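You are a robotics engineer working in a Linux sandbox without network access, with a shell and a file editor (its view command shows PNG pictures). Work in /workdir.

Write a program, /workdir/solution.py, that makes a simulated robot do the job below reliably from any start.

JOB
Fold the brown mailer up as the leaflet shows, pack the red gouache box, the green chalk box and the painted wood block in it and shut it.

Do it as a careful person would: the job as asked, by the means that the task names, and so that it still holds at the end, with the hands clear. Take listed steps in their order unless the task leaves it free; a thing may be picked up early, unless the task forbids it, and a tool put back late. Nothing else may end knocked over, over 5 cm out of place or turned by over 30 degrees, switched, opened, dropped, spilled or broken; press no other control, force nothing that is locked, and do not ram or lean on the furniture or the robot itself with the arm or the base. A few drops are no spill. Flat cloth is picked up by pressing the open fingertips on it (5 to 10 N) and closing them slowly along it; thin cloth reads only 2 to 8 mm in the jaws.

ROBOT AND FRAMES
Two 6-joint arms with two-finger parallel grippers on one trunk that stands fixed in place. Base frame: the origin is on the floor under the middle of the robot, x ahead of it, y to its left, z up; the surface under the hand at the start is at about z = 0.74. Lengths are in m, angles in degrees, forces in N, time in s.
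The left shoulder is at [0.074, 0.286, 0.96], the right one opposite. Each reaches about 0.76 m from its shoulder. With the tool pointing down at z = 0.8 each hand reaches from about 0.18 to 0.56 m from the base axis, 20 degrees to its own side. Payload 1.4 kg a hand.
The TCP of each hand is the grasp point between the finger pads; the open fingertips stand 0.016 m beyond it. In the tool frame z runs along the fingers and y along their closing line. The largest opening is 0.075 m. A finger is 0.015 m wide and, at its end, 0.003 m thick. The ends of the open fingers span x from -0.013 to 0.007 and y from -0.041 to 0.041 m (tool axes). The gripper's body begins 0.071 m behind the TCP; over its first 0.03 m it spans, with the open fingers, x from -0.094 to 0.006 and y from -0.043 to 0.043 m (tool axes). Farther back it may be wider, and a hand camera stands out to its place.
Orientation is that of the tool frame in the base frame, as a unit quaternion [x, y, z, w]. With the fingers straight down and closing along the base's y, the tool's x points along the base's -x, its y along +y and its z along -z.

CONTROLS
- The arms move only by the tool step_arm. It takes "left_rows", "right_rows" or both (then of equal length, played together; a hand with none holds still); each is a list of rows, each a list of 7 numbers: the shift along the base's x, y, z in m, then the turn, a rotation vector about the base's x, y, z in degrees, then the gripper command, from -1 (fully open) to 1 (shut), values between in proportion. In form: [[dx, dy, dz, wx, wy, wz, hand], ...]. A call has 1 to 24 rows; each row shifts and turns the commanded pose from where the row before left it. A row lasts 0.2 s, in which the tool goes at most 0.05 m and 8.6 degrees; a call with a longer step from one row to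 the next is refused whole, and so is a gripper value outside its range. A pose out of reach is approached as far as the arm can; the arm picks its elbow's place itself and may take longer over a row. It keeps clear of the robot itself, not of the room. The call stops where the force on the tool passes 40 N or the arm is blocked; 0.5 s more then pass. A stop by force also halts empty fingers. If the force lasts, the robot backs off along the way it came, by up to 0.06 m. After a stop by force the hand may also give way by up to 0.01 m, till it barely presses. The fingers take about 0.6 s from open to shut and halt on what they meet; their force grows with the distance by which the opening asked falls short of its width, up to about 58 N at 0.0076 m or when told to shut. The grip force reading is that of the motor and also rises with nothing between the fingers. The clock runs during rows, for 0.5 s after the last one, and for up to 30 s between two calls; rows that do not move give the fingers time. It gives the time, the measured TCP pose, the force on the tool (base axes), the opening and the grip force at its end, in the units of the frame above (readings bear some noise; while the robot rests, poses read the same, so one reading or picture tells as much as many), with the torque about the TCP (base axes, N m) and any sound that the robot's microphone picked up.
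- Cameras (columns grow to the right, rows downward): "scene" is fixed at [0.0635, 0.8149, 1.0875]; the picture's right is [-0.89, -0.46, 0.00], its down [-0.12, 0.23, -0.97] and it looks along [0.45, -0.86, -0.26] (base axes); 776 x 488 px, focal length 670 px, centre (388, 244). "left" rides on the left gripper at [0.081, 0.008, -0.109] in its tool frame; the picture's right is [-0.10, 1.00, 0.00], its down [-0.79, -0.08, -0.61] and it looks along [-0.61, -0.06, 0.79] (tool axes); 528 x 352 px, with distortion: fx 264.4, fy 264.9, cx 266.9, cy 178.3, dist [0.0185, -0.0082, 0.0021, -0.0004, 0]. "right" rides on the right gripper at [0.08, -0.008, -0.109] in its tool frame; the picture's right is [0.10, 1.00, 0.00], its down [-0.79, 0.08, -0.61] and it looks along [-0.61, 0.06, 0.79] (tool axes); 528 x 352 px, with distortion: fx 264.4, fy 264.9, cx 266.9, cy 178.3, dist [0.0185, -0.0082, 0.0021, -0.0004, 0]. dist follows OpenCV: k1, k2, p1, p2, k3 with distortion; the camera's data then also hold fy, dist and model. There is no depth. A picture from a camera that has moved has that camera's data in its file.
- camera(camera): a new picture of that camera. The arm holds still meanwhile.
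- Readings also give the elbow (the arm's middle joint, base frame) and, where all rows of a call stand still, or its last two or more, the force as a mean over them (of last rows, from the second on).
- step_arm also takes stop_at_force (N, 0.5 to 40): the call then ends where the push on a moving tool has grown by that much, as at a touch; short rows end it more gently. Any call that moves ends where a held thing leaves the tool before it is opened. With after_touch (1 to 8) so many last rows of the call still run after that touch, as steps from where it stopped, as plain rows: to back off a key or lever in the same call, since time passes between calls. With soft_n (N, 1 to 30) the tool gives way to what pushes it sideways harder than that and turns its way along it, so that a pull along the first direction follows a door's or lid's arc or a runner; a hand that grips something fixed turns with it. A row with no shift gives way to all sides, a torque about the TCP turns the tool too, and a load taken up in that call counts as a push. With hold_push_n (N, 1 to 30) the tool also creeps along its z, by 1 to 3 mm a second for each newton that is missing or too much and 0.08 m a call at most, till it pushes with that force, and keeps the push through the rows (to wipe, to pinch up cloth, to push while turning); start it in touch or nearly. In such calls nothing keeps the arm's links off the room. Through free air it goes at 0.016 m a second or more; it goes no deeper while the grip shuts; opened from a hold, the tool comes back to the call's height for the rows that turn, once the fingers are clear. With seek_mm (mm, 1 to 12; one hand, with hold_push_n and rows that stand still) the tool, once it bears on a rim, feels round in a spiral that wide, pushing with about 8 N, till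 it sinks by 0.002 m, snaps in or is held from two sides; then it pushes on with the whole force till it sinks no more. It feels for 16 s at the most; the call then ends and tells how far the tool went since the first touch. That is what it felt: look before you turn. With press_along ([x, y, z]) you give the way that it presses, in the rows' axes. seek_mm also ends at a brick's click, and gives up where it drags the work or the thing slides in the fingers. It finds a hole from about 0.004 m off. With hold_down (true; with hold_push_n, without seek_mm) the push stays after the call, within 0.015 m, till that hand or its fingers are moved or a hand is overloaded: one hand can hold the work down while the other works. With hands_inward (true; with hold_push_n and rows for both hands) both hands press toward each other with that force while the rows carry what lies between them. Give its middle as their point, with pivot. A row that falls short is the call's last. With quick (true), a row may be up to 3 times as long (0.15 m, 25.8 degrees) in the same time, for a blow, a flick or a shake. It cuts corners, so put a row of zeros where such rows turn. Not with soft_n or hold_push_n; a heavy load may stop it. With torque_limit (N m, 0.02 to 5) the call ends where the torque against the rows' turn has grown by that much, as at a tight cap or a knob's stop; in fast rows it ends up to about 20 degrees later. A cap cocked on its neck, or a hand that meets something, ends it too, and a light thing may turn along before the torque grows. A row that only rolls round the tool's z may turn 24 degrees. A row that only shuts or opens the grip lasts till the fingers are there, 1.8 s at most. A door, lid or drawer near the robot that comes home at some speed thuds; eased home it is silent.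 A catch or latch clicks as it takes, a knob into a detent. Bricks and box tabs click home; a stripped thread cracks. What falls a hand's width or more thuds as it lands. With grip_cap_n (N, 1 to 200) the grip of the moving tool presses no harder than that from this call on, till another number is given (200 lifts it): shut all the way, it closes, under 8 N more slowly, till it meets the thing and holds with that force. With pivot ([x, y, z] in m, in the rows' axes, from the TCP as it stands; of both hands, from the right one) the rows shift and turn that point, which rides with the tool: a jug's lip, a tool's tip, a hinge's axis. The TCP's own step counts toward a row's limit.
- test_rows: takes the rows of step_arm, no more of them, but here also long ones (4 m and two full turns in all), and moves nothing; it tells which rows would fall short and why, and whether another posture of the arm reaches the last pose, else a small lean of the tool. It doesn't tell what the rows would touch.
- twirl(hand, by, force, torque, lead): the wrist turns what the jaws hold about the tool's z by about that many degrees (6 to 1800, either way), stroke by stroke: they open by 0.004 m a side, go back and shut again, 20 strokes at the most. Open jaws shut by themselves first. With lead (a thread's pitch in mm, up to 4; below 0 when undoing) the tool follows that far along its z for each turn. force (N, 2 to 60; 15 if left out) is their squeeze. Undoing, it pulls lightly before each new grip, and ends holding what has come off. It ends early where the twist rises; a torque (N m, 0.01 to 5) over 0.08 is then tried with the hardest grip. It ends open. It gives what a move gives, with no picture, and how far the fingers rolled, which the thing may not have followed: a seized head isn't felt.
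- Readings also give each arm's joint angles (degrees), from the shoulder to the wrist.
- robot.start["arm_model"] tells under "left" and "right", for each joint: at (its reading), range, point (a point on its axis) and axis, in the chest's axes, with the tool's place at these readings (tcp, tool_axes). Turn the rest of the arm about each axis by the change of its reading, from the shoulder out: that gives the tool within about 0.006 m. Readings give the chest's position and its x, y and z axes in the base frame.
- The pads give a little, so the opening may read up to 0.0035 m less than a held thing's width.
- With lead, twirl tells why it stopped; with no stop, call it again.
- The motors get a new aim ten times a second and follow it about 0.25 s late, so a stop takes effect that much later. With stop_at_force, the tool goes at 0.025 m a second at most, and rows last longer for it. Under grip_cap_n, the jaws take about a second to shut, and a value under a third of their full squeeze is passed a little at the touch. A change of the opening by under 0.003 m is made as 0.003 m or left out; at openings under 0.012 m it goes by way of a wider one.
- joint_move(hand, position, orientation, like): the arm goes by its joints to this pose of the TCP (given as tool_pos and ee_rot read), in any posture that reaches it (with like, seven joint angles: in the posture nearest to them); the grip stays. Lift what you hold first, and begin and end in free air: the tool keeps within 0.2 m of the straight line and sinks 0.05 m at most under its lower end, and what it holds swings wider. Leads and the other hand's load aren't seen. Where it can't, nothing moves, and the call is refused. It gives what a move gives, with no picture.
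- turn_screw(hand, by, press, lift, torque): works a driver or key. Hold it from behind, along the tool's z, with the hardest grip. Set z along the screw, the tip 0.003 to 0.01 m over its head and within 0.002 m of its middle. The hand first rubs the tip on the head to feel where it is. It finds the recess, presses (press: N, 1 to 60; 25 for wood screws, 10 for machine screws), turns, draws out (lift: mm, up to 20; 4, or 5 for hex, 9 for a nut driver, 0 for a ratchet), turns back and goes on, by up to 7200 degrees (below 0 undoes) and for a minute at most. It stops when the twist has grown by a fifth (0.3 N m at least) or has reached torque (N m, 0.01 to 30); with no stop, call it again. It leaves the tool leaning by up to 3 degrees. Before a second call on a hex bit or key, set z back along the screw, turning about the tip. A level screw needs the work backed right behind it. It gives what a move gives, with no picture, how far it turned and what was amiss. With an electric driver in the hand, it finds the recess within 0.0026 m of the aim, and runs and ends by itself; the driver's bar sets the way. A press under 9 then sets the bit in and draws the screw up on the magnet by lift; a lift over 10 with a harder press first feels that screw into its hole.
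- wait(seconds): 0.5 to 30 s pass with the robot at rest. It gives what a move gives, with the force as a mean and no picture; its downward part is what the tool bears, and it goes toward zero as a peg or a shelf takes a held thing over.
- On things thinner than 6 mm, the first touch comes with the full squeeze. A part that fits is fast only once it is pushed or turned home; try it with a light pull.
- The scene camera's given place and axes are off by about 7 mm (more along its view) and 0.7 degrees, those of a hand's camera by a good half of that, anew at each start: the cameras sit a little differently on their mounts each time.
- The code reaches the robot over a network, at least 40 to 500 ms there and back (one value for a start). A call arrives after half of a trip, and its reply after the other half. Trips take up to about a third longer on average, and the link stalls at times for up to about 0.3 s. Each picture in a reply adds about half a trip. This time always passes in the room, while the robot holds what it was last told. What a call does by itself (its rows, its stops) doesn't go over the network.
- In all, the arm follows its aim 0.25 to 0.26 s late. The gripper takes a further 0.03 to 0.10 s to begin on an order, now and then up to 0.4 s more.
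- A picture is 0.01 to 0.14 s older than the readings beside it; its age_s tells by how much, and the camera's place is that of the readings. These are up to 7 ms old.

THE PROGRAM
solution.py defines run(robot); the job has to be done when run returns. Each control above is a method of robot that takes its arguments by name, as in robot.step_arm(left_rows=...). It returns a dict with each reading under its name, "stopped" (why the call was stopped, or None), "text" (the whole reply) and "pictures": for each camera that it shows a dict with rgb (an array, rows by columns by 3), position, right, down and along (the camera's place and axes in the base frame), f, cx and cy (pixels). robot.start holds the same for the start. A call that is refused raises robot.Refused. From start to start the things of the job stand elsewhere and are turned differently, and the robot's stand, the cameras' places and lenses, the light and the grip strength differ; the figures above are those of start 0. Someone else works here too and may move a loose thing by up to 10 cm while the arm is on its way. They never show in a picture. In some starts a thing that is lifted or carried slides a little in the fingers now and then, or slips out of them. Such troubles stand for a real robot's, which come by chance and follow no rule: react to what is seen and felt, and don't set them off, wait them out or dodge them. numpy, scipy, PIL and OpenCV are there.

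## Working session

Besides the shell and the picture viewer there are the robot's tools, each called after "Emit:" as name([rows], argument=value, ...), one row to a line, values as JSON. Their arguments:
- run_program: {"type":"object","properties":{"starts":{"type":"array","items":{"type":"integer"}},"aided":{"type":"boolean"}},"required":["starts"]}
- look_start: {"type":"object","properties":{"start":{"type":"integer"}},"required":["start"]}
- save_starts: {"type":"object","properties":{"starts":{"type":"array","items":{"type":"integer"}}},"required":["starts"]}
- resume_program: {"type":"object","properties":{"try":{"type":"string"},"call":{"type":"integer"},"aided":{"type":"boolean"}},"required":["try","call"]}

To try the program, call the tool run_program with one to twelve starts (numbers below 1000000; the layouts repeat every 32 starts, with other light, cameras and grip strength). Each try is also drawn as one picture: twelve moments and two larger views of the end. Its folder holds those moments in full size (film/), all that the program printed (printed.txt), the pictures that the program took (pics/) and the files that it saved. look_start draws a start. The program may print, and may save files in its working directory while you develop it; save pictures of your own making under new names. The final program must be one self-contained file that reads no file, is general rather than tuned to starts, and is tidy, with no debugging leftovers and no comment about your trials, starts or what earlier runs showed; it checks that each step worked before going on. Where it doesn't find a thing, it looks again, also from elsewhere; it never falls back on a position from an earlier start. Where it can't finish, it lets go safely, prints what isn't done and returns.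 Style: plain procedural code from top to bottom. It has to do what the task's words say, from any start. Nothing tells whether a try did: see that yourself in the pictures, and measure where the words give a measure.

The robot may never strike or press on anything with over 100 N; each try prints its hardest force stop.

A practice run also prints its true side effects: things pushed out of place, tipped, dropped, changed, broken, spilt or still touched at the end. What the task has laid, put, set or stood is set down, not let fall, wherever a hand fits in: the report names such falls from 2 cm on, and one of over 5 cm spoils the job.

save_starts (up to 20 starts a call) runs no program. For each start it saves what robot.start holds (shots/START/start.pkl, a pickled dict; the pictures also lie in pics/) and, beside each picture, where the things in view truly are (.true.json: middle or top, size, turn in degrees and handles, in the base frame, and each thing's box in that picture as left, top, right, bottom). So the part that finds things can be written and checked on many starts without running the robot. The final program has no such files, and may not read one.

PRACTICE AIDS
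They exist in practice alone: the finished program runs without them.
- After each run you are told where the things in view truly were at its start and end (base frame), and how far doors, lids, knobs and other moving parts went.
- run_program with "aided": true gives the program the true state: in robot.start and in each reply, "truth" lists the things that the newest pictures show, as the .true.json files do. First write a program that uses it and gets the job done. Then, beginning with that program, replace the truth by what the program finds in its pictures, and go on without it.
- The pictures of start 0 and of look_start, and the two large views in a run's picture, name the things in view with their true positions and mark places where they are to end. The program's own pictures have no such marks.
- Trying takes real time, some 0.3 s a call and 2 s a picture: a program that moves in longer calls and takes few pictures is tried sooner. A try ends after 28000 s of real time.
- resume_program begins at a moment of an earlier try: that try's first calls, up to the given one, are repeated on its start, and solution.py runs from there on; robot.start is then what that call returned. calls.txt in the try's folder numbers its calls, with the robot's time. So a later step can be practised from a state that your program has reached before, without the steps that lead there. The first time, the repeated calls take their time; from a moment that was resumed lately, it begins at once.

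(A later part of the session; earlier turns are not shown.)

```bash
cd /workdir && cat motion.py steps.py
```

```text
import numpy as np
from scipy.spatial.transform import Rotation

HANDS = {1: 'left', -1: 'right'}       # a hand is named by the sign of y on its side
TABLE = 740.0
FINGER_TIP = 16.0
OPEN = 75.0
LIMITS = np.array([[-148, 173], [-88, 118], [2, 175], [-88, 88], [2, 178], [-118, 118.0]])
STIFFNESS = np.array([80, 80, 80, 10, 10, 10.0])
FRICTION_LAG = np.array([0.3, 1.45, 1.0, 1.7, 1.5, 1.8])
FLANGE = np.array([[0, 0, 1.0], [0, 1, 0], [-1, 0, 0]])
DOWN = np.diag([-1.0, 1, -1])
state = {}


class Trouble(Exception):
    pass


def sin(angle):
    return np.sin(np.radians(angle))


def cos(angle):
    return np.cos(np.radians(angle))


def rot_x(angle):
    c, s = cos(angle), sin(angle)
    return np.array([[1, 0, 0], [0, c, -s], [0, s, c]])


def rot_y(angle):
    c, s = cos(angle), sin(angle)
    return np.array([[c, 0, s], [0, 1, 0], [-s, 0, c]])


def rot_z(angle):
    c, s = cos(angle), sin(angle)
    return np.array([[c, -s, 0], [s, c, 0], [0, 0, 1]])


def turn_vector(rot):
    return Rotation.from_matrix(rot).as_rotvec(degrees=True)


def turn_matrix(vector):
    return Rotation.from_rotvec(vector, degrees=True).as_matrix()


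def wrap(angle, period=360):
    return (angle + period / 2) % period - period / 2


def forward(hand, q):
    rot = rot_z(-hand * q[0])
    pos = np.array([60, 300 * hand, 960.0]) + rot @ [20, 0, 0]
    rot = rot @ rot_y(q[1])
    pos = pos + rot @ [0, 0, 264]
    rot = rot @ rot_y(q[2] - 90)
    pos = pos + rot @ [245, 0, 60]
    rot = rot @ rot_y(q[3])
    pos = pos + rot @ [74, 0, 0]
    rot = rot @ rot_z(hand * (q[4] - 90)) @ rot_x(-hand * q[5])
    return pos + rot @ [166.3, 0, -44], rot @ FLANGE


def inverse(hand, pos, rot):
    wrist = pos - 166.3 * rot[:, 2] - 44 * rot[:, 0] - [60, 300 * hand, 960]
    azimuth = np.degrees(np.arctan2(wrist[1], wrist[0]))
    m = rot_z(-azimuth) @ rot @ FLANGE.T
    pitch, yaw, roll = np.degrees([np.arctan2(-m[2, 0], m[0, 0]), np.arcsin(m[1, 0]), np.arctan2(-m[1, 2], m[1, 1])])
    out, up = np.hypot(wrist[0], wrist[1]) - 20 - 74 * cos(pitch), wrist[2] + 74 * sin(pitch)
    span, forearm = np.hypot(out, up), np.hypot(245, 60)
    rise = np.arctan2(up, out) + np.arccos(min(1, (264 ** 2 + span ** 2 - forearm ** 2) / (528 * span)))
    dip = np.degrees(np.arctan2(60, 245) - np.arctan2(up - 264 * np.sin(rise), out - 264 * np.cos(rise)))
    rise = np.degrees(rise)
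    q = np.array([-hand * azimuth, 90 - rise, dip + rise, pitch - dip, 90 + hand * yaw, -hand * roll])
    return q, min((q - LIMITS[:, 0]).min(), (LIMITS[:, 1] - q).min(), 264 + forearm - span)


def tip_of(hand, q):
    pos, rot = forward(hand, q)
    return pos + FINGER_TIP * rot[:, 2], rot


def reading(hand, name):
    return np.array(state['reply'][HANDS[hand] + '_' + name])


def read_pose(hand):
    return 1000 * reading(hand, 'tool_pos'), Rotation.from_quat(reading(hand, 'ee_rot')).as_matrix()


def read_joints(hand):
    return inverse(hand, *read_pose(hand))[0]


def true_tip(hand, q):
    at, rot = tip_of(hand, q + state[hand]['offsets'])
    return at + state[hand]['shift'], rot


def read_tip(hand):
    return true_tip(hand, read_joints(hand))


def read_gap(hand):
    return 1000 * float(reading(hand, 'finger_gap'))


def start_from_readings(hand):
    arm = state[hand]
    at, rot = read_tip(hand)
    arm.update(command=read_pose(hand), joints=read_joints(hand), heading=np.zeros(6))
    arm['aim'] = dict(at=at, rot=rot, gap=arm['aim']['gap'] if 'aim' in arm else read_gap(hand), push=np.zeros(3))


def path(hand, keys):
    points = [state[hand]['aim']]
    for key in keys:
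        first = points[-1]
        last = {name: np.asarray(key.get(name, first[name]), float) for name in first}
        turn = turn_vector(last['rot'] @ first['rot'].T)
        rows = int(np.ceil(max(np.linalg.norm(last['at'] - first['at']) / key.get('step', 35), np.linalg.norm(turn) / 7,
                               abs(last['gap'] - first['gap']) / 25, key.get('rows', 1))))
        for t in np.arange(1, rows + 1) / rows:
            point = {name: first[name] + t * (last[name] - first[name]) for name in ('at', 'gap', 'push')}
            points.append(dict(point, rot=turn_matrix(t * turn) @ first['rot']))
    return points[1:]


def command_for(hand, point):
    arm = state[hand]
    q, margin = inverse(hand, point['at'] - arm['shift'] - FINGER_TIP * point['rot'][:, 2], point['rot'])
    if margin < 0:
        raise Trouble('a place is out of reach of the %s arm %s %s %s' % (HANDS[hand], point['at'].round(), q.round(), margin))
    state['margin'] = min(state.get('margin', 99), margin)
    levers = np.array([tip_of(hand, q + 0.01 * axis)[0] - tip_of(hand, q)[0] for axis in np.eye(6)]) / np.radians(0.01) / 1000
    q = q - arm['offsets']
    arm['heading'] = np.clip(arm['heading'] + (q - arm['joints']) / 0.25, -1, 1)
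    arm['joints'], arm['aim'] = q, point
    return forward(hand, q + FRICTION_LAG * arm['heading'] + np.degrees(levers @ point['push'] / STIFFNESS))


def move_both(keys, **options):
    poses = {}
    for hand in keys:
        arm = state[hand]
        poses[hand] = [(*arm['command'], arm['aim']['gap'])]
        poses[hand] += [(*command_for(hand, point), point['gap']) for point in path(hand, keys[hand])]
        arm['command'] = poses[hand][-1][:2]
    rows = {hand: [] for hand in keys}
    for i in range(1, max(map(len, poses.values()))):
        steps = {}
        for hand, p in poses.items():
            a, b = p[min(i - 1, len(p) - 1)], p[min(i, len(p) - 1)]
            steps[hand] = (b[0] - a[0]) / 1000, turn_vector(b[1] @ a[1].T), np.clip(1 - 2 * b[2] / OPEN, -1, 1)
        parts = int(max(max(np.linalg.norm(shift) / 0.049, np.linalg.norm(turn) / 8.5) for shift, turn, _ in steps.values())) + 1
        for hand, (shift, turn, grip) in steps.items():
            rows[hand] += [np.r_[shift / parts, turn / parts, grip].tolist()] * parts
    for i in range(0, len(rows[hand]), 24):
        reply = state['robot'].step_arm(**{HANDS[h] + '_rows': rows[h][i:i + 24] for h in rows}, **options)
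        state['reply'] = reply
        if reply['stopped'] or 'out of reach' in reply['text']:
            for hand in keys:
                start_from_readings(hand)
            raise Trouble('a move was cut short: ' + reply['text'])


def move(hand, *keys, **options):
    move_both({hand: keys}, **options)


def pause(seconds):
    state['reply'] = state['robot'].wait(seconds=seconds)
from vision import *
def note(tag, hand=None): pass


def place(hand, ahead, out, up):
    """Point given from the middle of the base panel: away from the robot, towards the hand's side, above the table."""
    x, y, yaw = state[hand].get('box', state['box'])
    return np.array([x, y, TABLE]) + rot_z(wrap(yaw, 90)) @ [ahead, hand * out, up]


def tool_axes(hand, lean, pitch=0, spin=0):
    """The body leans out to the hand's side by lean and back to the robot by pitch; spin turns the camera inwards."""
    return rot_x(-hand * lean) @ rot_y(-pitch) @ rot_z(hand * spin) @ DOWN


def key(hand, ahead, out, up, lean, pitch=0, spin=0, gap=0, finger=0, push=(0, 0, 0), **pace):
    """finger 1: the point is the tip of the outer finger, -1: of the inner one. push: ahead, out, up."""
    rot = rot_z(wrap(state[hand].get('box', state['box'])[2], 90)) @ tool_axes(hand, lean, pitch, spin)
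    at = place(hand, ahead, out, up) - finger * hand * max(gap, 0) / 2 * rot[:, 1]
    return dict(at=at, rot=rot, gap=gap, push=place(hand, *push) - place(hand, 0, 0, 0), **pace)


def rise(hand, up=150):
    at = state[hand]['aim']['at']
    return [dict(push=np.zeros(3), at=at + [0, 0, 6]), dict(at=[at[0], at[1], max(TABLE + up, at[2] + 6)])]


def look_with_both(x, y, out, up, lean, pitch, spin, gap=OPEN):
    move_both({hand: [dict(at=[x, y + hand * out, TABLE + up], rot=tool_axes(hand, lean, pitch, spin), gap=gap)] for hand in HANDS})
    return [take_picture(hand) for hand in HANDS]


def survey():
    """Finds the blank and calibrates both arms on its outline."""
    best = {hand: (0, None, None) for hand in HANDS}
    for view in [(340, 40, 190, 200, 0, 0, -50), (380, 40, 260, 190, 0, 0, -85), (310, 40, 150, 200, 0, 0, 0)]:
        for picture in look_with_both(*view):
            score, pose = search_blank(picture)
            if score > best[picture['hand']][0]:
                best[picture['hand']] = score, picture, pose
        if min(score for score, *_ in best.values()) > 0.5:
            break
    if min(score for score, *_ in best.values()) < 0.35:
        raise Trouble('the flat mailer was not found')
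    views = [best[hand][1:] for hand in HANDS]
    pose = views[0][1]
    middle = pose[:2] + rot_z(pose[2])[:2, 1] * 60
    x, y = np.clip(middle[0], 370, 420), np.clip(middle[1], -30, 90)
    for ahead, *view in [(-30, 120, 130, 35, 0, 0, 40), (20, 150, 130, 10, -5, -70, 0), (-40, 110, 110, 15, 15, -25, 20),
                         (10, 110, 110, 45, -10, 20, 60), (-30, 110, 60, 40, 5, -10, 0), (30, 170, 70, 5, 20, -80, 0),
                         (20, 130, 170, 20, 10, -45, 75), (-20, 190, 60, 0, 0, -20, 30), (-10, 150, 90, 15, -5, -40, 0)]:
        views += [(picture, None) for picture in look_with_both(x + ahead, y, *view)]
    wide = look_with_both(330, 40, 190, 200, 0, 0, 60)
    x, errors = calibrate(views, pose)
    state['box'] = x[:3]
    for hand in HANDS:
        arm = state[hand]
        arm['aim']['at'], arm['aim']['rot'] = true_tip(hand, arm['joints'])
    state['dev'] = views, wide, x, errors
    state['free'] = table_seen([picture for picture, _ in views] + wide) | (footprint(state['box']) > 0)


def room_ahead():
    """How far the table is free in front of the robot."""
    blocked = cv2.morphologyEx(np.uint8(~state['free']), cv2.MORPH_OPEN, np.ones((15, 15))) > 0
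    x, y, _ = np.moveaxis(map_points(), -1, 0)
    return x[blocked & (x > 560) & (abs(y - 20) < 170)].min(initial=800)


def look_at_blank(guess):
    middle = guess[:2] + rot_z(guess[2])[:2, 1] * 60
    pictures = look_with_both(np.clip(middle[0] - 50, 310, 400), np.clip(middle[1], -30, 90), 130, 190, 5, 0, -20, 0)
    pose, _, agreeing = fit_mailer(pictures, guess, {}, reaches=(30, 20, 12, 6, 3), doubt=(40, 40, 15))
    if agreeing < 150:
        pose, _, agreeing = fit_mailer(pictures, max(map(search_blank, pictures), key=lambda match: match[0])[1], {})
    if agreeing < 100:
        raise Trouble('the flat mailer was lost from sight')
    state['box'] = pose
    state['agree'] = agreeing


def on_blank(pose, points):
    return np.asarray(points) @ rot_z(pose[2])[:2, :2].T + pose[:2]


def drag_blank(poses):
    """Two fingertips press on the blank, far apart, and take it through these poses."""
    spots = np.array([(side * u, v) for side in (1, -1) for u, v in [(113, -90), (113, 90), (108, 185), (125, 0), (200, 0)]])
    tracks = np.array([on_blank(pose, spots) for pose in poses])
    apart = tracks[:, :, None] - tracks[:, None]
    cost = {hand: (np.maximum(240 - tracks[..., 0], 0) + np.maximum(np.hypot(tracks[..., 0] - 60, tracks[..., 1] - 300 * hand) - 510, 0)).max(0) for hand in HANDS}
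    merit = np.minimum(apart[..., 1].min(0), 260) - 4 * (cost[1][:, None] + cost[-1])
    chosen = dict(zip(HANDS, np.unravel_index(merit.argmax(), merit.shape)))

    print(spots[chosen[1]], spots[chosen[-1]])
    def touch(hand, i, up, force=0, pull=(0, 0), **pace):
        x, y = tracks[i, chosen[hand]]
        rot = tool_axes(hand, np.clip(22 - hand * y / 12, 0, 25), np.clip((x - 330) / 8, 0, 25), np.clip(x - 340, -70, 0))
        return dict(at=[x, y, TABLE + up], rot=rot, gap=0, push=[*pull, -force], **pace)

    def pulling(hand, i):
        way = tracks[i, chosen[hand]] - tracks[i - 1, chosen[hand]]
        return touch(hand, i, CARD, 5, friction[hand] * way / (np.linalg.norm(way) + 0.3) + extra[hand])

    move_both({hand: [touch(hand, 0, 70), touch(hand, 0, 25), touch(hand, 0, 12, rows=2), touch(hand, 0, CARD, step=3), touch(hand, 0, CARD, 5, rows=3)] for hand in HANDS})
    note('press', 2)
    friction, extra = {hand: 2.5 for hand in HANDS}, {hand: np.zeros(2) for hand in HANDS}
    for part in np.array_split(np.arange(1, len(poses)), 3) + [[-1, -1]]:
        move_both({hand: [pulling(hand, i) for i in part] for hand in HANDS})
        note('drag', 2)
        for hand in HANDS:
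            extra[hand] = np.clip(extra[hand] + 0.12 * (state[hand]['aim']['at'] - read_tip(hand)[0])[:2], -3, 3)
    move_both({hand: [touch(hand, -1, CARD, 3, rows=2), touch(hand, -1, 10), touch(hand, -1, 70)] for hand in HANDS})


def turn_blank():
    """Lays the blank crosswise, with the lid before one hand and the front wall before the other."""
    far = room_ahead() - 15
    state['lid_hand'] = hand = 1 if cos(state['box'][2]) > 0 else -1
    goal = np.array([np.clip(far - 245, 355, 400), 20 - 70 * hand, 90 - 90 * hand])
    corners = np.vstack(CORNERS)[:, :2]
    print('far', far, 'goal', goal)
    for _ in range(6):
        pose = state['box']
        change = np.r_[goal[:2] - pose[:2], wrap(goal[2] - pose[2])]
        if abs(change[2]) < 4 and np.hypot(*change[:2]) < 15:
            return
        change /= np.ceil(max(abs(change[2]) / 50, np.hypot(*change[:2]) / 130))
        poses = pose + np.outer(np.linspace(0, 1, 4 + int(max(abs(change[2]) / 3, np.hypot(*change[:2]) / 8))), change)
        for later in poses[1:]:
            later[0] -= max(0, on_blank(later, corners)[:, 0].max() - max(far, on_blank(pose, corners)[:, 0].max()))
        drag_blank(poses)
        look_at_blank(poses[-1])
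        note('seen')
        print('   wanted', poses[-1], 'got', state['box'], state['agree'])
    raise Trouble('the flat mailer would not turn')


def hold(hand, ahead, out, lean, pitch=0, force=15, over=110):
    k = lambda up, **more: key(hand, ahead, out, up, lean, pitch, **more)
    return [k(over), k(25), k(12, rows=2), k(CARD, step=3), k(CARD, push=(0, 0, -force), rows=3)]


def lift_edge(hand, ahead, hinge, length, pitch=0, tops=(45, 65)):
    """Presses a finger's pad against the edge of a flat flap and takes it up, so that it stays off the table."""
    edge = hinge + length
    k = lambda out, up, lean=8, **more: key(hand, ahead, out, up + 6 * sin(pitch), lean, pitch, gap=60, finger=1, **more)
    arc = lambda a, f=8, **more: k(hinge + length * cos(a), length * sin(a), 8 - min(a, 24), push=(0, -f * cos(a), -f * sin(a) / 2), **more)
    for top in tops:
        move(hand, k(edge + 10, 45), k(edge + 10, 20), k(edge + 10, 7, rows=2), k(edge + 10, 0, step=3), k(edge + 10, 0, push=(0, 0, -2)),
             k(edge, 0, push=(0, -3, -2), step=3), k(edge, 0, push=(0, -8, -4), rows=4))
        move(hand, arc(1, rows=2), arc(14, rows=4), arc(28, rows=4), *[arc(a) for a in range(32, top + 1, 4)])
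        note('top', hand)
        move(hand, arc(top, 0, rows=2), k(edge + 12, 50, rows=4))
    note('set', hand)


def settle(hand, times=2):
    """Leans harder until the fingertips have got to where they are meant to be."""
    for _ in range(times):
        aim = state[hand]['aim']
        move(hand, dict(push=aim['push'] + np.clip((aim['at'] - read_tip(hand)[0]) * [0.3, 0.3, 0.5], -4, 4), rows=2))


def on_wall(hand, angle, lean, reach=52, **more):
    """Shut fingertips on the outside of the front or back wall as it stands at this angle."""
    return key(hand, 10, 56.5 + reach * cos(angle) + 3 * sin(angle), 1.5 + reach * sin(angle) - 3 * cos(angle), lean, **more)


def overfold_wall(hand, first, angle):
    push = lambda a: np.interp(a, [30, 140], [0, 5]) * np.array([0, -sin(a), cos(a)])
    move(hand, *[on_wall(hand, a, 40, push=push(a)) for a in np.linspace(first, angle, 12)])
    settle(hand)
    note('over', hand)
    pause(4)
    move(hand, *[on_wall(hand, a, 40) for a in np.linspace(angle, 60, 5)[1:]])


def pinch_flap(hand, ahead, hinge, pitch):
    under = lambda out, up, **more: key(hand, ahead, out, up, 48, pitch, gap=60, finger=1, **more)
    move(hand, under(hinge + 110, 40), under(hinge + 100, 8), under(hinge + 53, 8, step=12),
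         key(hand, ahead, hinge + 44 * cos(42), 1.5 + 44 * sin(42), 48, pitch, rows=6), dict(rows=4), grip_cap_n=25)


def back_wall(hand, angle=143):
    move(hand, *hold(hand, 10, 10, 42))
    lift_edge(-hand, 25, 56.5, 68.5)
    move(hand, *rise(hand, 60), key(hand, 0, 330, 90, 10))
    move(-hand, key(-hand, 0, 130, 100, 20), *hold(-hand, -20, -165, 38, over=80))
    lift_edge(hand, 0, 235.3, 63.7)
    move(-hand, *rise(-hand, 40), *hold(-hand, 0, 25, 55, force=18, over=70))
    note('hold', -hand)
    pinch_flap(hand, 0, 235.3, 20)
    note('pinch', hand)

    def holding_tuck(back, slope, gap=0, beyond=0, pull=2):
        out, up = 56.5 + 178.8 * cos(back) + (44 + beyond) * cos(slope), 1.5 + 178.8 * sin(back) + (44 + beyond) * sin(slope)
        return key(hand, 0, out, up, 90 - slope, 20, gap=gap, push=(0, pull * cos(back), pull * sin(back)))

    move(hand, *[holding_tuck(*shape) for shape in np.linspace((0, 42), (85, 72), 17)[1:]])
    note('up', hand)
    pause(2)
    move(hand, *[holding_tuck(*shape, pull=1) for shape in np.linspace((85, 72), (45, 52), 7)[1:]],
         dict(holding_tuck(45, 52, 40, pull=0), rows=4), holding_tuck(45, 52, 40, 45, 0))
    note('let go', hand)
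    move(hand, key(hand, 10, 320, 150, 35), key(hand, 10, 300, 25, 35), key(hand, 10, 200, 15, 35), on_wall(hand, 35, 35, step=12))
    note('under', hand)
    overfold_wall(hand, 45, angle)
    move(hand, key(hand, 10, 190, 60, 40))
    note('free', hand)
    move(-hand, *rise(-hand, 60), key(-hand, 20, 200, 100, 10))


def front_wall(hand, angle=146):
    move(-hand, key(-hand, 0, 190, 270, 25, 35), key(-hand, 0, 0, 275, 10, 38), key(-hand, 0, -25, 200, 0, 30), key(-hand, 0, -20, 40, 0, 10), *hold(-hand, 0, 20, 0, 10, over=30))
    note('hold', -hand)
    move(hand, key(hand, 10, 145, 25, 45), key(hand, 10, 140, 8, 45), on_wall(hand, 10, 45, 58, rows=2))
    overfold_wall(hand, 25, angle)
    move(hand, key(hand, 10, 130, 110, 30), key(hand, 0, 330, 150, 20))
    note('free', hand)


def turn_box(hand, x=400, y=0):
    """Takes the front wall and turns the box so that the lid is at the far side."""
    grip = lambda up, gap, out=-58, **more: key(hand, -35, out, up, 0, 20, gap=gap, **more)
    move(hand, *rise(hand, 60), grip(110, 0, -20), grip(110, 50, -64), grip(42, 50, -62), grip(42, 0, rows=4), dict(rows=4))
    note('grip', hand)
    first, aim = state['box'], state[hand]['aim']
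    change = np.r_[[x, y] - first[:2], wrap(-90 - first[2])]
    middle = np.r_[first[:2], 0]
    move(hand, *[dict(at=middle + np.r_[t * change[:2], 0] + rot_z(t * change[2]) @ (aim['at'] - middle), rot=rot_z(t * change[2]) @ aim['rot'])
                 for t in np.linspace(0, 1, 21)[1:]])
    state['box'] = first + change
    note('turned', hand)
    move(hand, dict(gap=40, rows=4), *rise(hand, 130))
    note('free', hand)


def let_go(hand, gap=40, back=70):
    aim = state[hand]['aim']
    return [dict(gap=gap, push=np.zeros(3), rows=3), dict(at=aim['at'] - back * aim['rot'][:, 2])]


def hold_base(hand):
    return hold(hand, -20, 42, 10, 20, over=100)


def fold_ear(hand, end):
    """end 1: the ear of the back wall, -1: of the front wall."""
    angle = 148 if end > 0 else 142

    def on_ear(a, reach=44, force=0, **more):
        wall = np.interp(a, [0, 60, 150], [81, 86, 74])
        inward = reach * sin(a) - 4 * cos(a)
        pitch = np.interp(a, [20, 90], [25, 40]) if end > 0 else np.interp(a, [0, 90, 150], [15, -3, -12])
        return key(hand, end * (56.5 + 22 * cos(wall) - inward * sin(wall)), 87.4 + reach * cos(a) + 4 * sin(a), 1.5 + 22 * sin(wall) + inward * cos(wall),
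                   46, pitch, 0 if end > 0 else -90, push=(-end * force * cos(a), -force * sin(a), 0), **more)

    start = on_ear(-25, 50)
    beside = place(hand, 0, 60, 20) - place(hand, 0, 0, 0)
    move(hand, dict(start, at=place(hand, -20, 190, 80)), dict(start, at=start['at'] + beside), dict(start, step=15),
         *[on_ear(a, force=a / 70) for a in np.linspace(0, angle, 15)])
    settle(hand, 1)
    note('over', hand)
    pause(5)
    move(hand, *[on_ear(a) for a in np.linspace(angle, 55, 6)[1:]], dict(at=place(hand, end * 10, 170, 70)))
    note('free', hand)


def ears(hand):
    move_both({-hand: hold_base(-hand), hand: [key(hand, -20, 190, 120, 30, 20)]})
    note('hold', -hand)
    fold_ear(hand, 1)
    fold_ear(hand, -1)
    move(-hand, *rise(-hand, 110))


def roll_side(hand):
    def on_inner(outer, roll, lean, gap, reach=40, **more):
        """The inner finger's tip on the inner wall, when the outer wall stands at one angle and the inner one is rolled by the other."""
        slope = outer + roll
        out = 90.7 + 69.1 * cos(outer) + 6.9 * cos(outer + roll / 2) + reach * cos(slope) + 2 * sin(slope)
        up = 1.5 + 69.1 * sin(outer) + 6.9 * sin(outer + roll / 2) + reach * sin(slope) - 2 * cos(slope)
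        return key(hand, -15, out, up, lean, 20, gap=gap, finger=-1, **{'step': 10, **more})

    move(hand, key(hand, -15, 250, 30, 48, 20), key(hand, -15, 245, 9, 48, 20), key(hand, -15, 205, 9, 48, 20, step=12), on_inner(0, 45, 48, 0),
         on_inner(20, 48, 48, 0), on_inner(45, 58, 42, 30), on_inner(60, 66, 36, 55))
    note('60', hand)
    move(hand, on_inner(75, 76, 28, 70), on_inner(86, 90, 18, 70, 42))
    note('90', hand)
    move(hand, on_inner(87, 105, 12, 66, 45), on_inner(87, 120, 8, 62, 48), on_inner(87, 135, 4, 54, 51))
    note('135', hand)
    move(hand, on_inner(87, 150, 2, 42, 53), on_inner(87, 162, 0, 30, 54, rows=2))
    note('162', hand)
    move(hand, key(hand, -15, 87.3, 19, 0, 20, gap=0, rows=4), dict(rows=6), grip_cap_n=25)
    note('pinch', hand)
    move(hand, *let_go(hand, 30, 80))
    note('free', hand)


def side(hand):
    move_both({-hand: hold_base(-hand), hand: [key(hand, -29, 220, 120, 15, 20, gap=60)]})
    note('hold', -hand)
    lift_edge(hand, -29, 165, 72.5, 10, (48, 75))
    roll_side(hand)
    move(-hand, *rise(-hand, 110))


def look_at_box(loose):
    x, y, _ = state['box']
    pictures = look_with_both(x - 70, y, 150, 170, 10, 15, -50, 0)
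    state['box'], state['folds'], state['agree'] = fit_mailer(pictures, state['box'], state['folds'], loose)
    return pictures
```

```bash
cd /workdir && cat vision.py devrun.py
```

```text
import cv2
from scipy.ndimage import map_coordinates
from scipy.optimize import least_squares
from motion import *

CARD = 3.0
BACKLASH = np.array([0.15, 0.07, 0, 0.1, 0.1, 0.15])
FINGER = np.array([(6.5, 6.5, -9), (6.5, 3.0, 16), (6.5, 0.5, 16), (-5, 0.5, 16), (-19, 1.1, 4)])
MAP_CORNER, MAP_CELL, MAP_SIZE = np.array([0.0, -700]), 3.0, (300, 500)


def mirrored(half):
    return half + [(-u, v) for u, v in half[::-1]]


def mailer_panels():
    """name: parent, a point of the crease, its axis, outline. In the flat blank u runs along the front wall and v towards the lid."""
    panels = {'base': (None, (0, 0), (1, 0), mirrored([(90.7, -56.5), (90.7, 56.5)])),
              'front': ('base', (0, -56.5), (-1, 0), mirrored([(88.5, -125.2), (88.5, -56.5)])),
              'back': ('base', (0, 56.5), (1, 0), mirrored([(88.5, 56.5), (88.5, 125.7)])),
              'lid': ('back', (0, 125.7), (1, 0), mirrored([(81, 125.7), (81, 235.3)])),
              'tuck': ('lid', (0, 235.3), (1, 0), mirrored([(77, 235.3), (77, 277), (74.5, 288), (66, 296), (55, 299)]))}
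    ear = [(87.4, 60), (141, 61), (141, 107), (118, 121), (87.4, 123)]
    for side in (1, -1):
        for name, parent, crease, outline in [
                ('front ear', 'front', 87.4, [(u, -v) for u, v in ear]), ('back ear', 'back', 87.4, ear),
                ('outer', 'base', 90.7, [(90.7, -57.7), (159.8, -57.7), (159.8, 57.7), (90.7, 57.7)]),
                ('top', ('outer', side), 159.8, [(159.8, -57.7), (166.7, -53.5), (166.7, 53.5), (159.8, 57.7)]),
                ('inner', ('top', side), 166.7, [(166.7, -53.5), (235, -50.6), (235, -40), (237.5, -38), (237.5, -20), (235, -18),
                                                 (235, 18), (237.5, 20), (237.5, 38), (235, 40), (235, 50.6), (166.7, 53.5)]),
                ('wing', 'lid', 79.7, [(79.7, 128), (99.5, 132.7), (109, 138.3), (118.3, 146.2), (130.4, 159.3), (142, 175.5), (142, 208), (79.7, 230)])]:
            panels[name, side] = (parent, (side * crease, 0), (0, -side), [(side * u, v) for u, v in outline])
    return panels


def along_edges(corners, spacing, shortest=0):
    points, directions = [], []
    for a, b in zip(corners, corners[1:]):
        length = np.linalg.norm(b - a)
        if length > shortest:
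            count = max(1, int(length / spacing))
            points += [a + (b - a) * (i + 0.5) / count for i in range(count)]
            directions += [(b - a) / length] * count
    return np.array(points), np.array(directions)


def panel_edges():
    """For points along all panel edges: the panel's number, the point, the edge's direction and the way out of the panel."""
    parts = []
    for i, corners in enumerate(CORNERS):
        points, directions = along_edges(np.vstack([corners, corners[:1]]), 5, shortest=10)
        outward = np.cross(directions, [0, 0, 1])
        outward *= np.sign(((points - corners.mean(0)) * outward).sum())
        parts.append((np.full(len(points), i), points, directions, outward))
    return [np.concatenate(part) for part in zip(*parts)]


PANELS = mailer_panels()
CORNERS = [np.c_[outline, np.zeros(len(outline))] for *_, outline in PANELS.values()]
EDGES = panel_edges()


def panel_frames(pose, folds):
    """Rotations and shifts that take each panel from the flat blank to its place in the room."""
    frames = {None: (rot_z(pose[2]), np.array([pose[0], pose[1], TABLE + CARD / 2]))}
    for name, (parent, point, axis, _) in PANELS.items():
        rot, shift = frames[parent]
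        folded = rot @ turn_matrix(np.multiply([*axis, 0], folds[name])) if folds.get(name) else rot
        frames[name] = folded, shift + (rot - folded) @ [*point, 0]
    return [np.array(part[1:]) for part in zip(*frames.values())]


def placed(frames, panel, points):
    return np.einsum('nij,nj->ni', frames[0][panel], points) + frames[1][panel]


def given_camera(shot):
    return 1000 * np.array(shot['position']), turn_matrix(turn_vector(np.array([shot['right'], shot['down'], shot['along']]).T))


def start_arm(hand):
    pos, rot = read_pose(hand)
    eye, axes = given_camera(state['reply']['pictures'][HANDS[hand]])
    mount = rot.T @ (eye - pos), rot.T @ axes
    state[hand] = dict(offsets=np.zeros(6), shift=np.zeros(3), mount=mount, given_mount=mount)
    start_from_readings(hand)


def picture_from(hand, shot):
    arm = state[hand]
    eye, axes = given_camera(shot)
    rot = axes @ arm['given_mount'][1].T
    joints = inverse(hand, eye - rot @ arm['given_mount'][0], rot)[0] - BACKLASH * arm['heading']
    rgb = cv2.GaussianBlur(shot['rgb'].astype(np.float32), (0, 0), 0.7)
    warmth = (rgb[..., 0] - rgb[..., 1]) / (rgb.sum(2) + 20)
    blueness = (rgb[..., 2] - rgb[..., 1]) / (rgb.sum(2) + 20)
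    if 'table_colour' not in arm:
        lit = rgb.mean(2) > 70
        green = lit & (warmth + blueness < np.percentile((warmth + blueness)[lit], 8) + 0.04)
        arm['table_colour'] = np.median(warmth[green]), np.median(blueness[green])
    return dict(hand=hand, joints=joints, gap=read_gap(hand), rgb=rgb,
                warmth=(warmth - arm['table_colour'][0]) / 0.105, blueness=(blueness - arm['table_colour'][1]) / 0.105,
                lens=(shot['f'], shot.get('fy', shot['f']), shot['cx'], shot['cy'], *shot.get('dist', [0] * 5)))


def take_picture(hand):
    return picture_from(hand, state['robot'].camera(camera=HANDS[hand])['pictures'][HANDS[hand]])


def mounted(mount, change):
    return mount[0] + change[3:6], turn_matrix(change[:3]) @ mount[1]


def camera_of(picture, arm=None):
    arm = arm or state[picture['hand']]
    pos, rot = forward(picture['hand'], picture['joints'] + arm['offsets'])
    return pos + arm['shift'] + rot @ arm['mount'][0], rot @ arm['mount'][1], picture['lens']


def project(camera, points):
    pos, axes, (fx, fy, cx, cy, k1, k2, p1, p2, _) = camera
    local = (points - pos) @ axes
    depth = np.maximum(local[..., 2], 1)
    x, y = local[..., 0] / depth, local[..., 1] / depth
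    r = np.minimum(x * x + y * y, 2.5)
    bend = 1 + k1 * r + k2 * r * r
    x, y = x * bend + 2 * p1 * x * y + p2 * (r + 2 * x * x), y * bend + p1 * (r + 2 * y * y) + 2 * p2 * x * y
    return np.stack([fx * x + cx, fy * y + cy], -1)


def sample(image, pixels):
    return map_coordinates(image, [pixels[..., 1], pixels[..., 0]], order=1, cval=np.nan)


def across(camera, points, directions, outward):
    """Pixels of points on edges, and there the picture's unit normals to the edges."""
    pixels = project(camera, points)
    normals = (project(camera, points + directions) - pixels)[:, ::-1] * [1, -1]
    normals /= np.linalg.norm(normals, axis=1, keepdims=True) + 1e-9
    return pixels, normals * np.sign(((project(camera, points + outward) - pixels) * normals).sum(1, keepdims=True))


def profiles(image, pixels, normals, reach):
    return sample(image, pixels[:, None] + np.arange(-reach - 3, reach + 3.1, 0.5)[:, None] * normals[:, None])


def steepest(values, allowed, reach):
    """Place and height of the steepest allowed rise in each profile."""
    rise = np.nan_to_num(values[:, 8:-4] - values[:, 4:-8])
    best = (rise * allowed).argmax(1).clip(1, rise.shape[1] - 2)
    rows = np.arange(len(best))
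    a, b, c = rise[rows, best - 1], rise[rows, best], rise[rows, best + 1]
    return (best + np.clip((c - a) / (2 * (2 * b - a - c) + 1e-9), -1, 1)) / 2 - reach, b * allowed[rows, best]


def misses(camera, points, pixels, normals):
    return ((project(camera, points) - pixels) * normals).sum(1)


def find_finger_edges(picture, mount, reach):
    parts = []
    for side in (1, -1):
        points, directions = along_edges((FINGER + [0, picture['gap'] / 2, 0]) * [1, side, 1], 2.5)
        parts.append((points, directions, (points - [0, side * (picture['gap'] / 2 + 3), -15]) / 20))
    points, directions, outward = [np.vstack(part) for part in zip(*parts)]
    pixels, normals = across((*mount, picture['lens']), points, directions, outward)
    values = profiles(picture['rgb'].mean(2), pixels, normals, reach)
    shift, height = steepest(values, (values[:, :-12] < 85) & (values[:, 12:] > 1.6 * values[:, :-12]), reach)
    return points[height > 15], (pixels + shift[:, None] * normals)[height > 15], normals[height > 15]


def silhouette(camera, frames, shape):
    mask = np.zeros(shape, np.uint8)
    for corners, rot, shift in zip(CORNERS, *frames):
        slab = np.vstack([corners + [0, 0, CARD / 2], corners - [0, 0, CARD / 2]]) @ rot.T + shift
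        cv2.fillConvexPoly(mask, cv2.convexHull(np.int32(8 * project(camera, slab).clip(-3000, 3000))), 1, shift=3)
    return mask


def find_outline(picture, camera, frames, reach):
    """Where the mailer's outline really stands out against the table: panel, point on it, pixel, normal."""
    panel, points, directions, outward = EDGES
    turned = (frames[0], 0 * frames[1])
    directions, outward = placed(turned, panel, directions), placed(turned, panel, outward)
    middle = placed(frames, panel, points)
    pixels, normals = across(camera, middle, directions, outward)
    face = np.sign(((project(camera, middle + frames[0][panel, :, 2]) - pixels) * normals).sum(1))
    points = points + np.outer(face, [0, 0, CARD / 2])
    pixels = project(camera, placed(frames, panel, points))
    covered = silhouette(camera, frames, picture['warmth'].shape).astype(np.float32)
    clear = sample(covered, pixels + 2.5 * normals) + sample(covered, pixels + 5 * normals) < 0.1
    values = -profiles(picture['warmth'], pixels[clear], normals[clear], reach)
    shift, height = steepest(values, (values[:, :-12] < -0.65) & (values[:, 12:] > -0.35), reach)
    found = np.flatnonzero(clear)[height > 0.3]
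    return panel[found], points[found], pixels[found] + shift[height > 0.3, None] * normals[found], normals[found]


def map_points(up=0):
    cells = np.moveaxis(np.indices(MAP_SIZE), 0, -1) * MAP_CELL + MAP_CORNER
    return np.dstack([cells, np.full(MAP_SIZE, TABLE + up)])


def map_mask(polygons):
    mask = np.zeros(MAP_SIZE, np.uint8)
    for corners in polygons:
        cv2.fillPoly(mask, [np.int32(8 * (corners[:, :2] - MAP_CORNER)[:, ::-1] / MAP_CELL)], 1, shift=3)
    return mask


def footprint(pose, folds={}):
    return map_mask([corners @ rot.T + shift for corners, rot, shift in zip(CORNERS, *panel_frames(pose, folds))])


def search_blank(picture):
    """Best match of the flat blank in one picture: score (1 is perfect) and pose."""
    pixels = project(camera_of(picture), map_points())
    warmth, light = sample(picture['warmth'], pixels), sample(picture['rgb'].mean(2), pixels)
    seen = np.float32(1.0 * ((abs(warmth - 1) < 0.45) & (light > 55)) - ((warmth < 0.3) & (light > 55)))
    half, middle, best = 110, np.array(MAP_SIZE) // 2, (-1, None)
    seen = np.pad(seen, half)
    for yaw in range(-180, 180, 4):
        inside = footprint([*(MAP_CORNER + middle * MAP_CELL), yaw])[middle[0] - half:middle[0] + half + 1, middle[1] - half:middle[1] + half + 1]
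        inner, rim = inside - cv2.erode(inside, np.ones((17, 17))), cv2.dilate(inside, np.ones((17, 17))) - inside
        template = np.float32(inner / inner.sum() + inside / inside.sum() - 2.0 * rim / rim.sum()) / 4
        _, score, _, (j, i) = cv2.minMaxLoc(cv2.matchTemplate(seen, template, cv2.TM_CCORR))
        if score > best[0]:
            best = score, np.array([*(MAP_CORNER + MAP_CELL * np.array([i, j])), yaw])
    return best


def calibrate(views, pose):
    """Fits both arms' joint offsets and places, their cameras' mounts and the blank's pose. views: a picture and a first guess of the pose in it."""
    def arms_of(x):
        return {hand: dict(offsets=own[:6], shift=own[12:], mount=mounted(state[hand]['given_mount'], own[6:12]))
                for hand, own in zip(HANDS, np.split(x[3:], 2))}

    def residuals(x):
        frames, arms, parts = panel_frames(x[:3], {}), arms_of(x), [x[3:] / np.tile(np.repeat([3, 3.5, 0.3, 3.5, 8], 3), 2)]
        for picture, (panel, points, *found), fingers in zip(pictures, outlines, finger_edges):
            arm = arms[picture['hand']]
            parts.append(0.3 * misses(camera_of(picture, arm), placed(frames, panel, points), *found))
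            parts.append(0.5 * misses((*arm['mount'], picture['lens']), *fingers))
        for picture in pictures[-2:]:
            arm = arms[picture['hand']]
            parts.append((forward(picture['hand'], picture['joints'] + arm['offsets'])[0] + arm['shift'] - forward(picture['hand'], picture['joints'])[0]) / 8)
        return np.concatenate(parts)

    x = np.r_[pose, np.zeros(30)]
    for reach, count in [(14, 2), (9, 2), (16, None), (9, None), (5, None), (3, None)]:
        pictures, arms = [picture for picture, _ in views[:count]], arms_of(x)
        outlines = [find_outline(picture, camera_of(picture, arms[picture['hand']]), panel_frames(guess if reach == 14 else x[:3], {}), reach)
                    for picture, guess in views[:count]]
        finger_edges = [find_finger_edges(picture, arms[picture['hand']]['mount'], reach) for picture in pictures]
        x = least_squares(residuals, x, loss='soft_l1', f_scale=max(reach / 8, 0.6), ftol=1e-4, x_scale='jac').x
    for hand, arm in arms_of(x).items():
        state[hand].update(arm)
    frames = panel_frames(x[:3], {})
    return x, [misses(camera_of(picture), placed(frames, panel, points), *found) for picture, (panel, points, *found) in zip(pictures, outlines)]


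def fit_mailer(pictures, pose, folds, loose={}, reaches=(16, 9, 5, 3), doubt=(15, 15, 5)):
    """Refines the pose and the loose creases (name: doubt in degrees). Also gives the number of outline points that agree."""
    first = np.r_[pose, [folds.get(name, 0) for name in loose]]
    cameras = [camera_of(picture) for picture in pictures]
    frames_of = lambda x: panel_frames(x[:3], {**folds, **dict(zip(loose, x[3:]))})

    def residuals(x):
        frames = frames_of(x)
        errors = [0.3 * misses(camera, placed(frames, panel, points), *found) for camera, (panel, points, *found) in zip(cameras, outlines)]
        return np.concatenate([(x - first) / np.r_[doubt, list(loose.values())], *errors])

    x = first
    for reach in reaches:
        outlines = [find_outline(picture, camera, frames_of(x), reach) for picture, camera in zip(pictures, cameras)]
        fit = least_squares(residuals, x, loss='soft_l1', f_scale=max(reach / 16, 0.4), ftol=1e-4)
        x = fit.x
    return x[:3], {**folds, **dict(zip(loose, x[3:]))}, int((abs(fit.fun[len(x):]) < 0.75).sum())


def table_seen(pictures):
    """Map of the places at which some picture shows the bare table."""
    seen = np.zeros(MAP_SIZE, bool)
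    for picture in pictures:
        bare = (abs(picture['warmth']) < 0.4) & (abs(picture['blueness']) < 0.3) & (picture['rgb'].mean(2) > 45)
        seen |= sample(np.float32(bare), project(camera_of(picture), map_points())) > 0.9
    return seen
"""dev wrapper for the real simulator (and the stand-in)"""
import os,time,pickle,traceback,numpy as np
np.set_printoptions(precision=1,suppress=True,linewidth=200)
import steps
from steps import *
SH={'front wall':'F','back wall':'B','lid':'Lid','tuck flap':'T','left ':'l','right ':'r','front ear':'fe','back ear':'be','outer wall':'O','wall top':'t','inner wall':'I','lid wing':'W'}
def short(n):
    n=n[13:]
    for a,b in SH.items():
        if n==a or (a not in('lid',) and a in n): n=n.replace(a,b)
    return n
def truth(): return state['reply'].get('truth') or []
def true_of(name):
    for t in truth():
        if t['name']==name: return np.array([t['centre'][0]*1000,t['centre'][1]*1000,t['yaw']])
def box_truth(): return true_of('brown mailer')
def true_folds():
    o={}
    for t in truth():
        n=t['name'][13:]
        if 'now' in t and t['name'].startswith('brown mailer '):
            s=1 if n.startswith('right') else -1 if n.startswith('left') else 0; n=n.split(' ',1)[1] if s else n
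            n={'front wall':'front','back wall':'back','tuck flap':'tuck','outer wall':'outer','wall top':'top','inner wall':'inner','lid wing':'wing'}.get(n,n); o[(n,s) if s else n]=t['now']
    return o
LAST={}
def note(tag,hand=None):
    o='%3d %3.0f %-6s'%(state['robot'].ncalls,state['reply']['time'],tag); Rb=rot_z(wrap(state['box'][2],90)) if 'box' in state else np.eye(3); I=lambda v:'('+','.join('%d'%round(x) for x in v)+')'
    for h in ([hand] if hand in(1,-1) else list(HANDS) if hand==2 else []):
        p,R=read_tip(h); a=state[h]['aim']; m=np.array([1,h,1])
        o+=' %s e%s w%.0f F%s g%.0f'%(HANDS[h][0],I((p-a['at'])@Rb*m),np.linalg.norm(turn_vector(R@a['rot'].T)),I(reading(h,'contact_force')@Rb*m),read_gap(h))
    for t in truth():
        if 'now' in t and abs(t['now']-LAST.get(t['name'],0))>1.5: o+=' %s=%d'%(short(t['name']),round(t['now'])); LAST[t['name']]=t['now']
    b=box_truth()
    if b is not None and 'box' in state:
        d=b-state['box']; d[2]=wrap(d[2])
        if np.abs(d-LAST.get('box',0)).max()>1: o+=' box'+I(d); LAST['box']=d
    for t in truth():
        if t['name']=='brown mailer' and t.get('tilt'): o+=' tilt%d'%t['tilt']
    if state.get('margin',99)<6: o+=' margin%d'%state['margin']
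    state['margin']=99; r=state['robot']
    o+=' '.join(getattr(r,'heard',[])); r.heard=[]
    if type(r).__name__=='Sim':
        t=r.touch; r.touch={}; g={}
        for (a,b),f in t.items():
            if f>.3 and (hand not in(1,-1) or a.startswith(HANDS[hand]) or 'finger' not in a or b not in('base',)):
                k=a[0]+a.split()[-1].replace('finger','f').split('.')[0]+'|'+(short(' '*13+b) if 'finger' not in b else b); g[k]=max(g.get(k,0),f)
        o+='  {'+' '.join('%s %.0f'%x for x in g.items())+'}'
    print(o,flush=True)
steps.note=note
class Proxy:
    def __init__(s,r,n): s.r=r; s.ncalls=n; s.heard=[]; s.Refused=r.Refused; s.start=r.start
    def call(s,name,**kw):
        o=getattr(s.r,name)(**kw); s.ncalls+=1
        s.heard+=[' ['+l[:70]+']' for l in o['text'].split('\n') if 'sound' in l.lower() or 'heard' in l or 'microphone' in l]; return o
    def step_arm(s,**k): return s.call('step_arm',**k)
    def camera(s,**k): return s.call('camera',**k)
    def wait(s,**k): return s.call('wait',**k)
    def joint_move(s,**k): return s.call('joint_move',**k)
def begin(robot,resume=None):
    state.clear(); LAST.clear()
    if resume:
        n,st=pickle.load(open('/workdir/runs/%s/%s.pkl'%resume,'rb')); state.update(st,robot=Proxy(robot,n))
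        if 'truth' in robot.start: state['reply']['truth']=robot.start['truth']
    else:
        state.update(robot=robot if type(robot).__name__=='Sim' else Proxy(robot,0),reply=robot.start)
        for h in HANDS:
            if robot.start['pictures']: start_arm(h)
            else: state[h]=dict(offsets=np.zeros(6),shift=np.zeros(3)); start_from_readings(h)
def mark(name):
    pickle.dump((state['robot'].ncalls,{k:v for k,v in state.items() if k!='robot'}),open(name+'.pkl','wb')); print('MARK',name,'call',state['robot'].ncalls,'real %.0f'%(time.time()-T0[0]))
T0=[0]
def guarded(robot,f,resume=None):
    T0[0]=time.time(); begin(robot,resume)
    try: f()
    except Exception: print(traceback.format_exc()[-900:]); mark('failed')
    finally: print('\n'*3000)
def snap(hand=None):
    return state['robot'].camera(camera=HANDS.get(hand,'scene'))
# stand-in
def local(s,exact=True):
    begin(s)
    if exact:
        for h in HANDS: state[h]['offsets']=s.off[HANDS[h]].copy(); start_from_readings(h)
        state['box']=box_truth()
def save(name):
    s=state['robot']; pickle.dump((s.snapshot(),s.vis,{k:v for k,v in state.items() if k!='robot'}),open('/workdir/states/'+name,'wb'))
def load(name):
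    from sim import Sim
    snap,vis,st=pickle.load(open('/workdir/states/'+name,'rb')); s=Sim.__new__(Sim); s.__dict__.update(snap); s.vis=vis; s.film=[]; s.hook=None; s.filmdt=None
    state.clear(); state.update(st,robot=s); return s
FAR=[(.33,-.45,0),(.5,-.45,0),(.45,.52,0)]
def look(loose,name=None):
    pics=look_at_box(loose); T=true_folds(); note('look')
    print('      agree',state['agree'],' '.join('%s %.0f/%s'%(k if isinstance(k,str) else k[0]+'%+d'%k[1],state['folds'][k],'%.0f'%T[k] if k in T else '?') for k in loose))
    if name: pickle.dump((pics,T,box_truth(),{k:v for k,v in state.items() if k not in('robot','dev')}),open(name+'.pics','wb'))
def known():
    state['folds'].update(true_folds())
```

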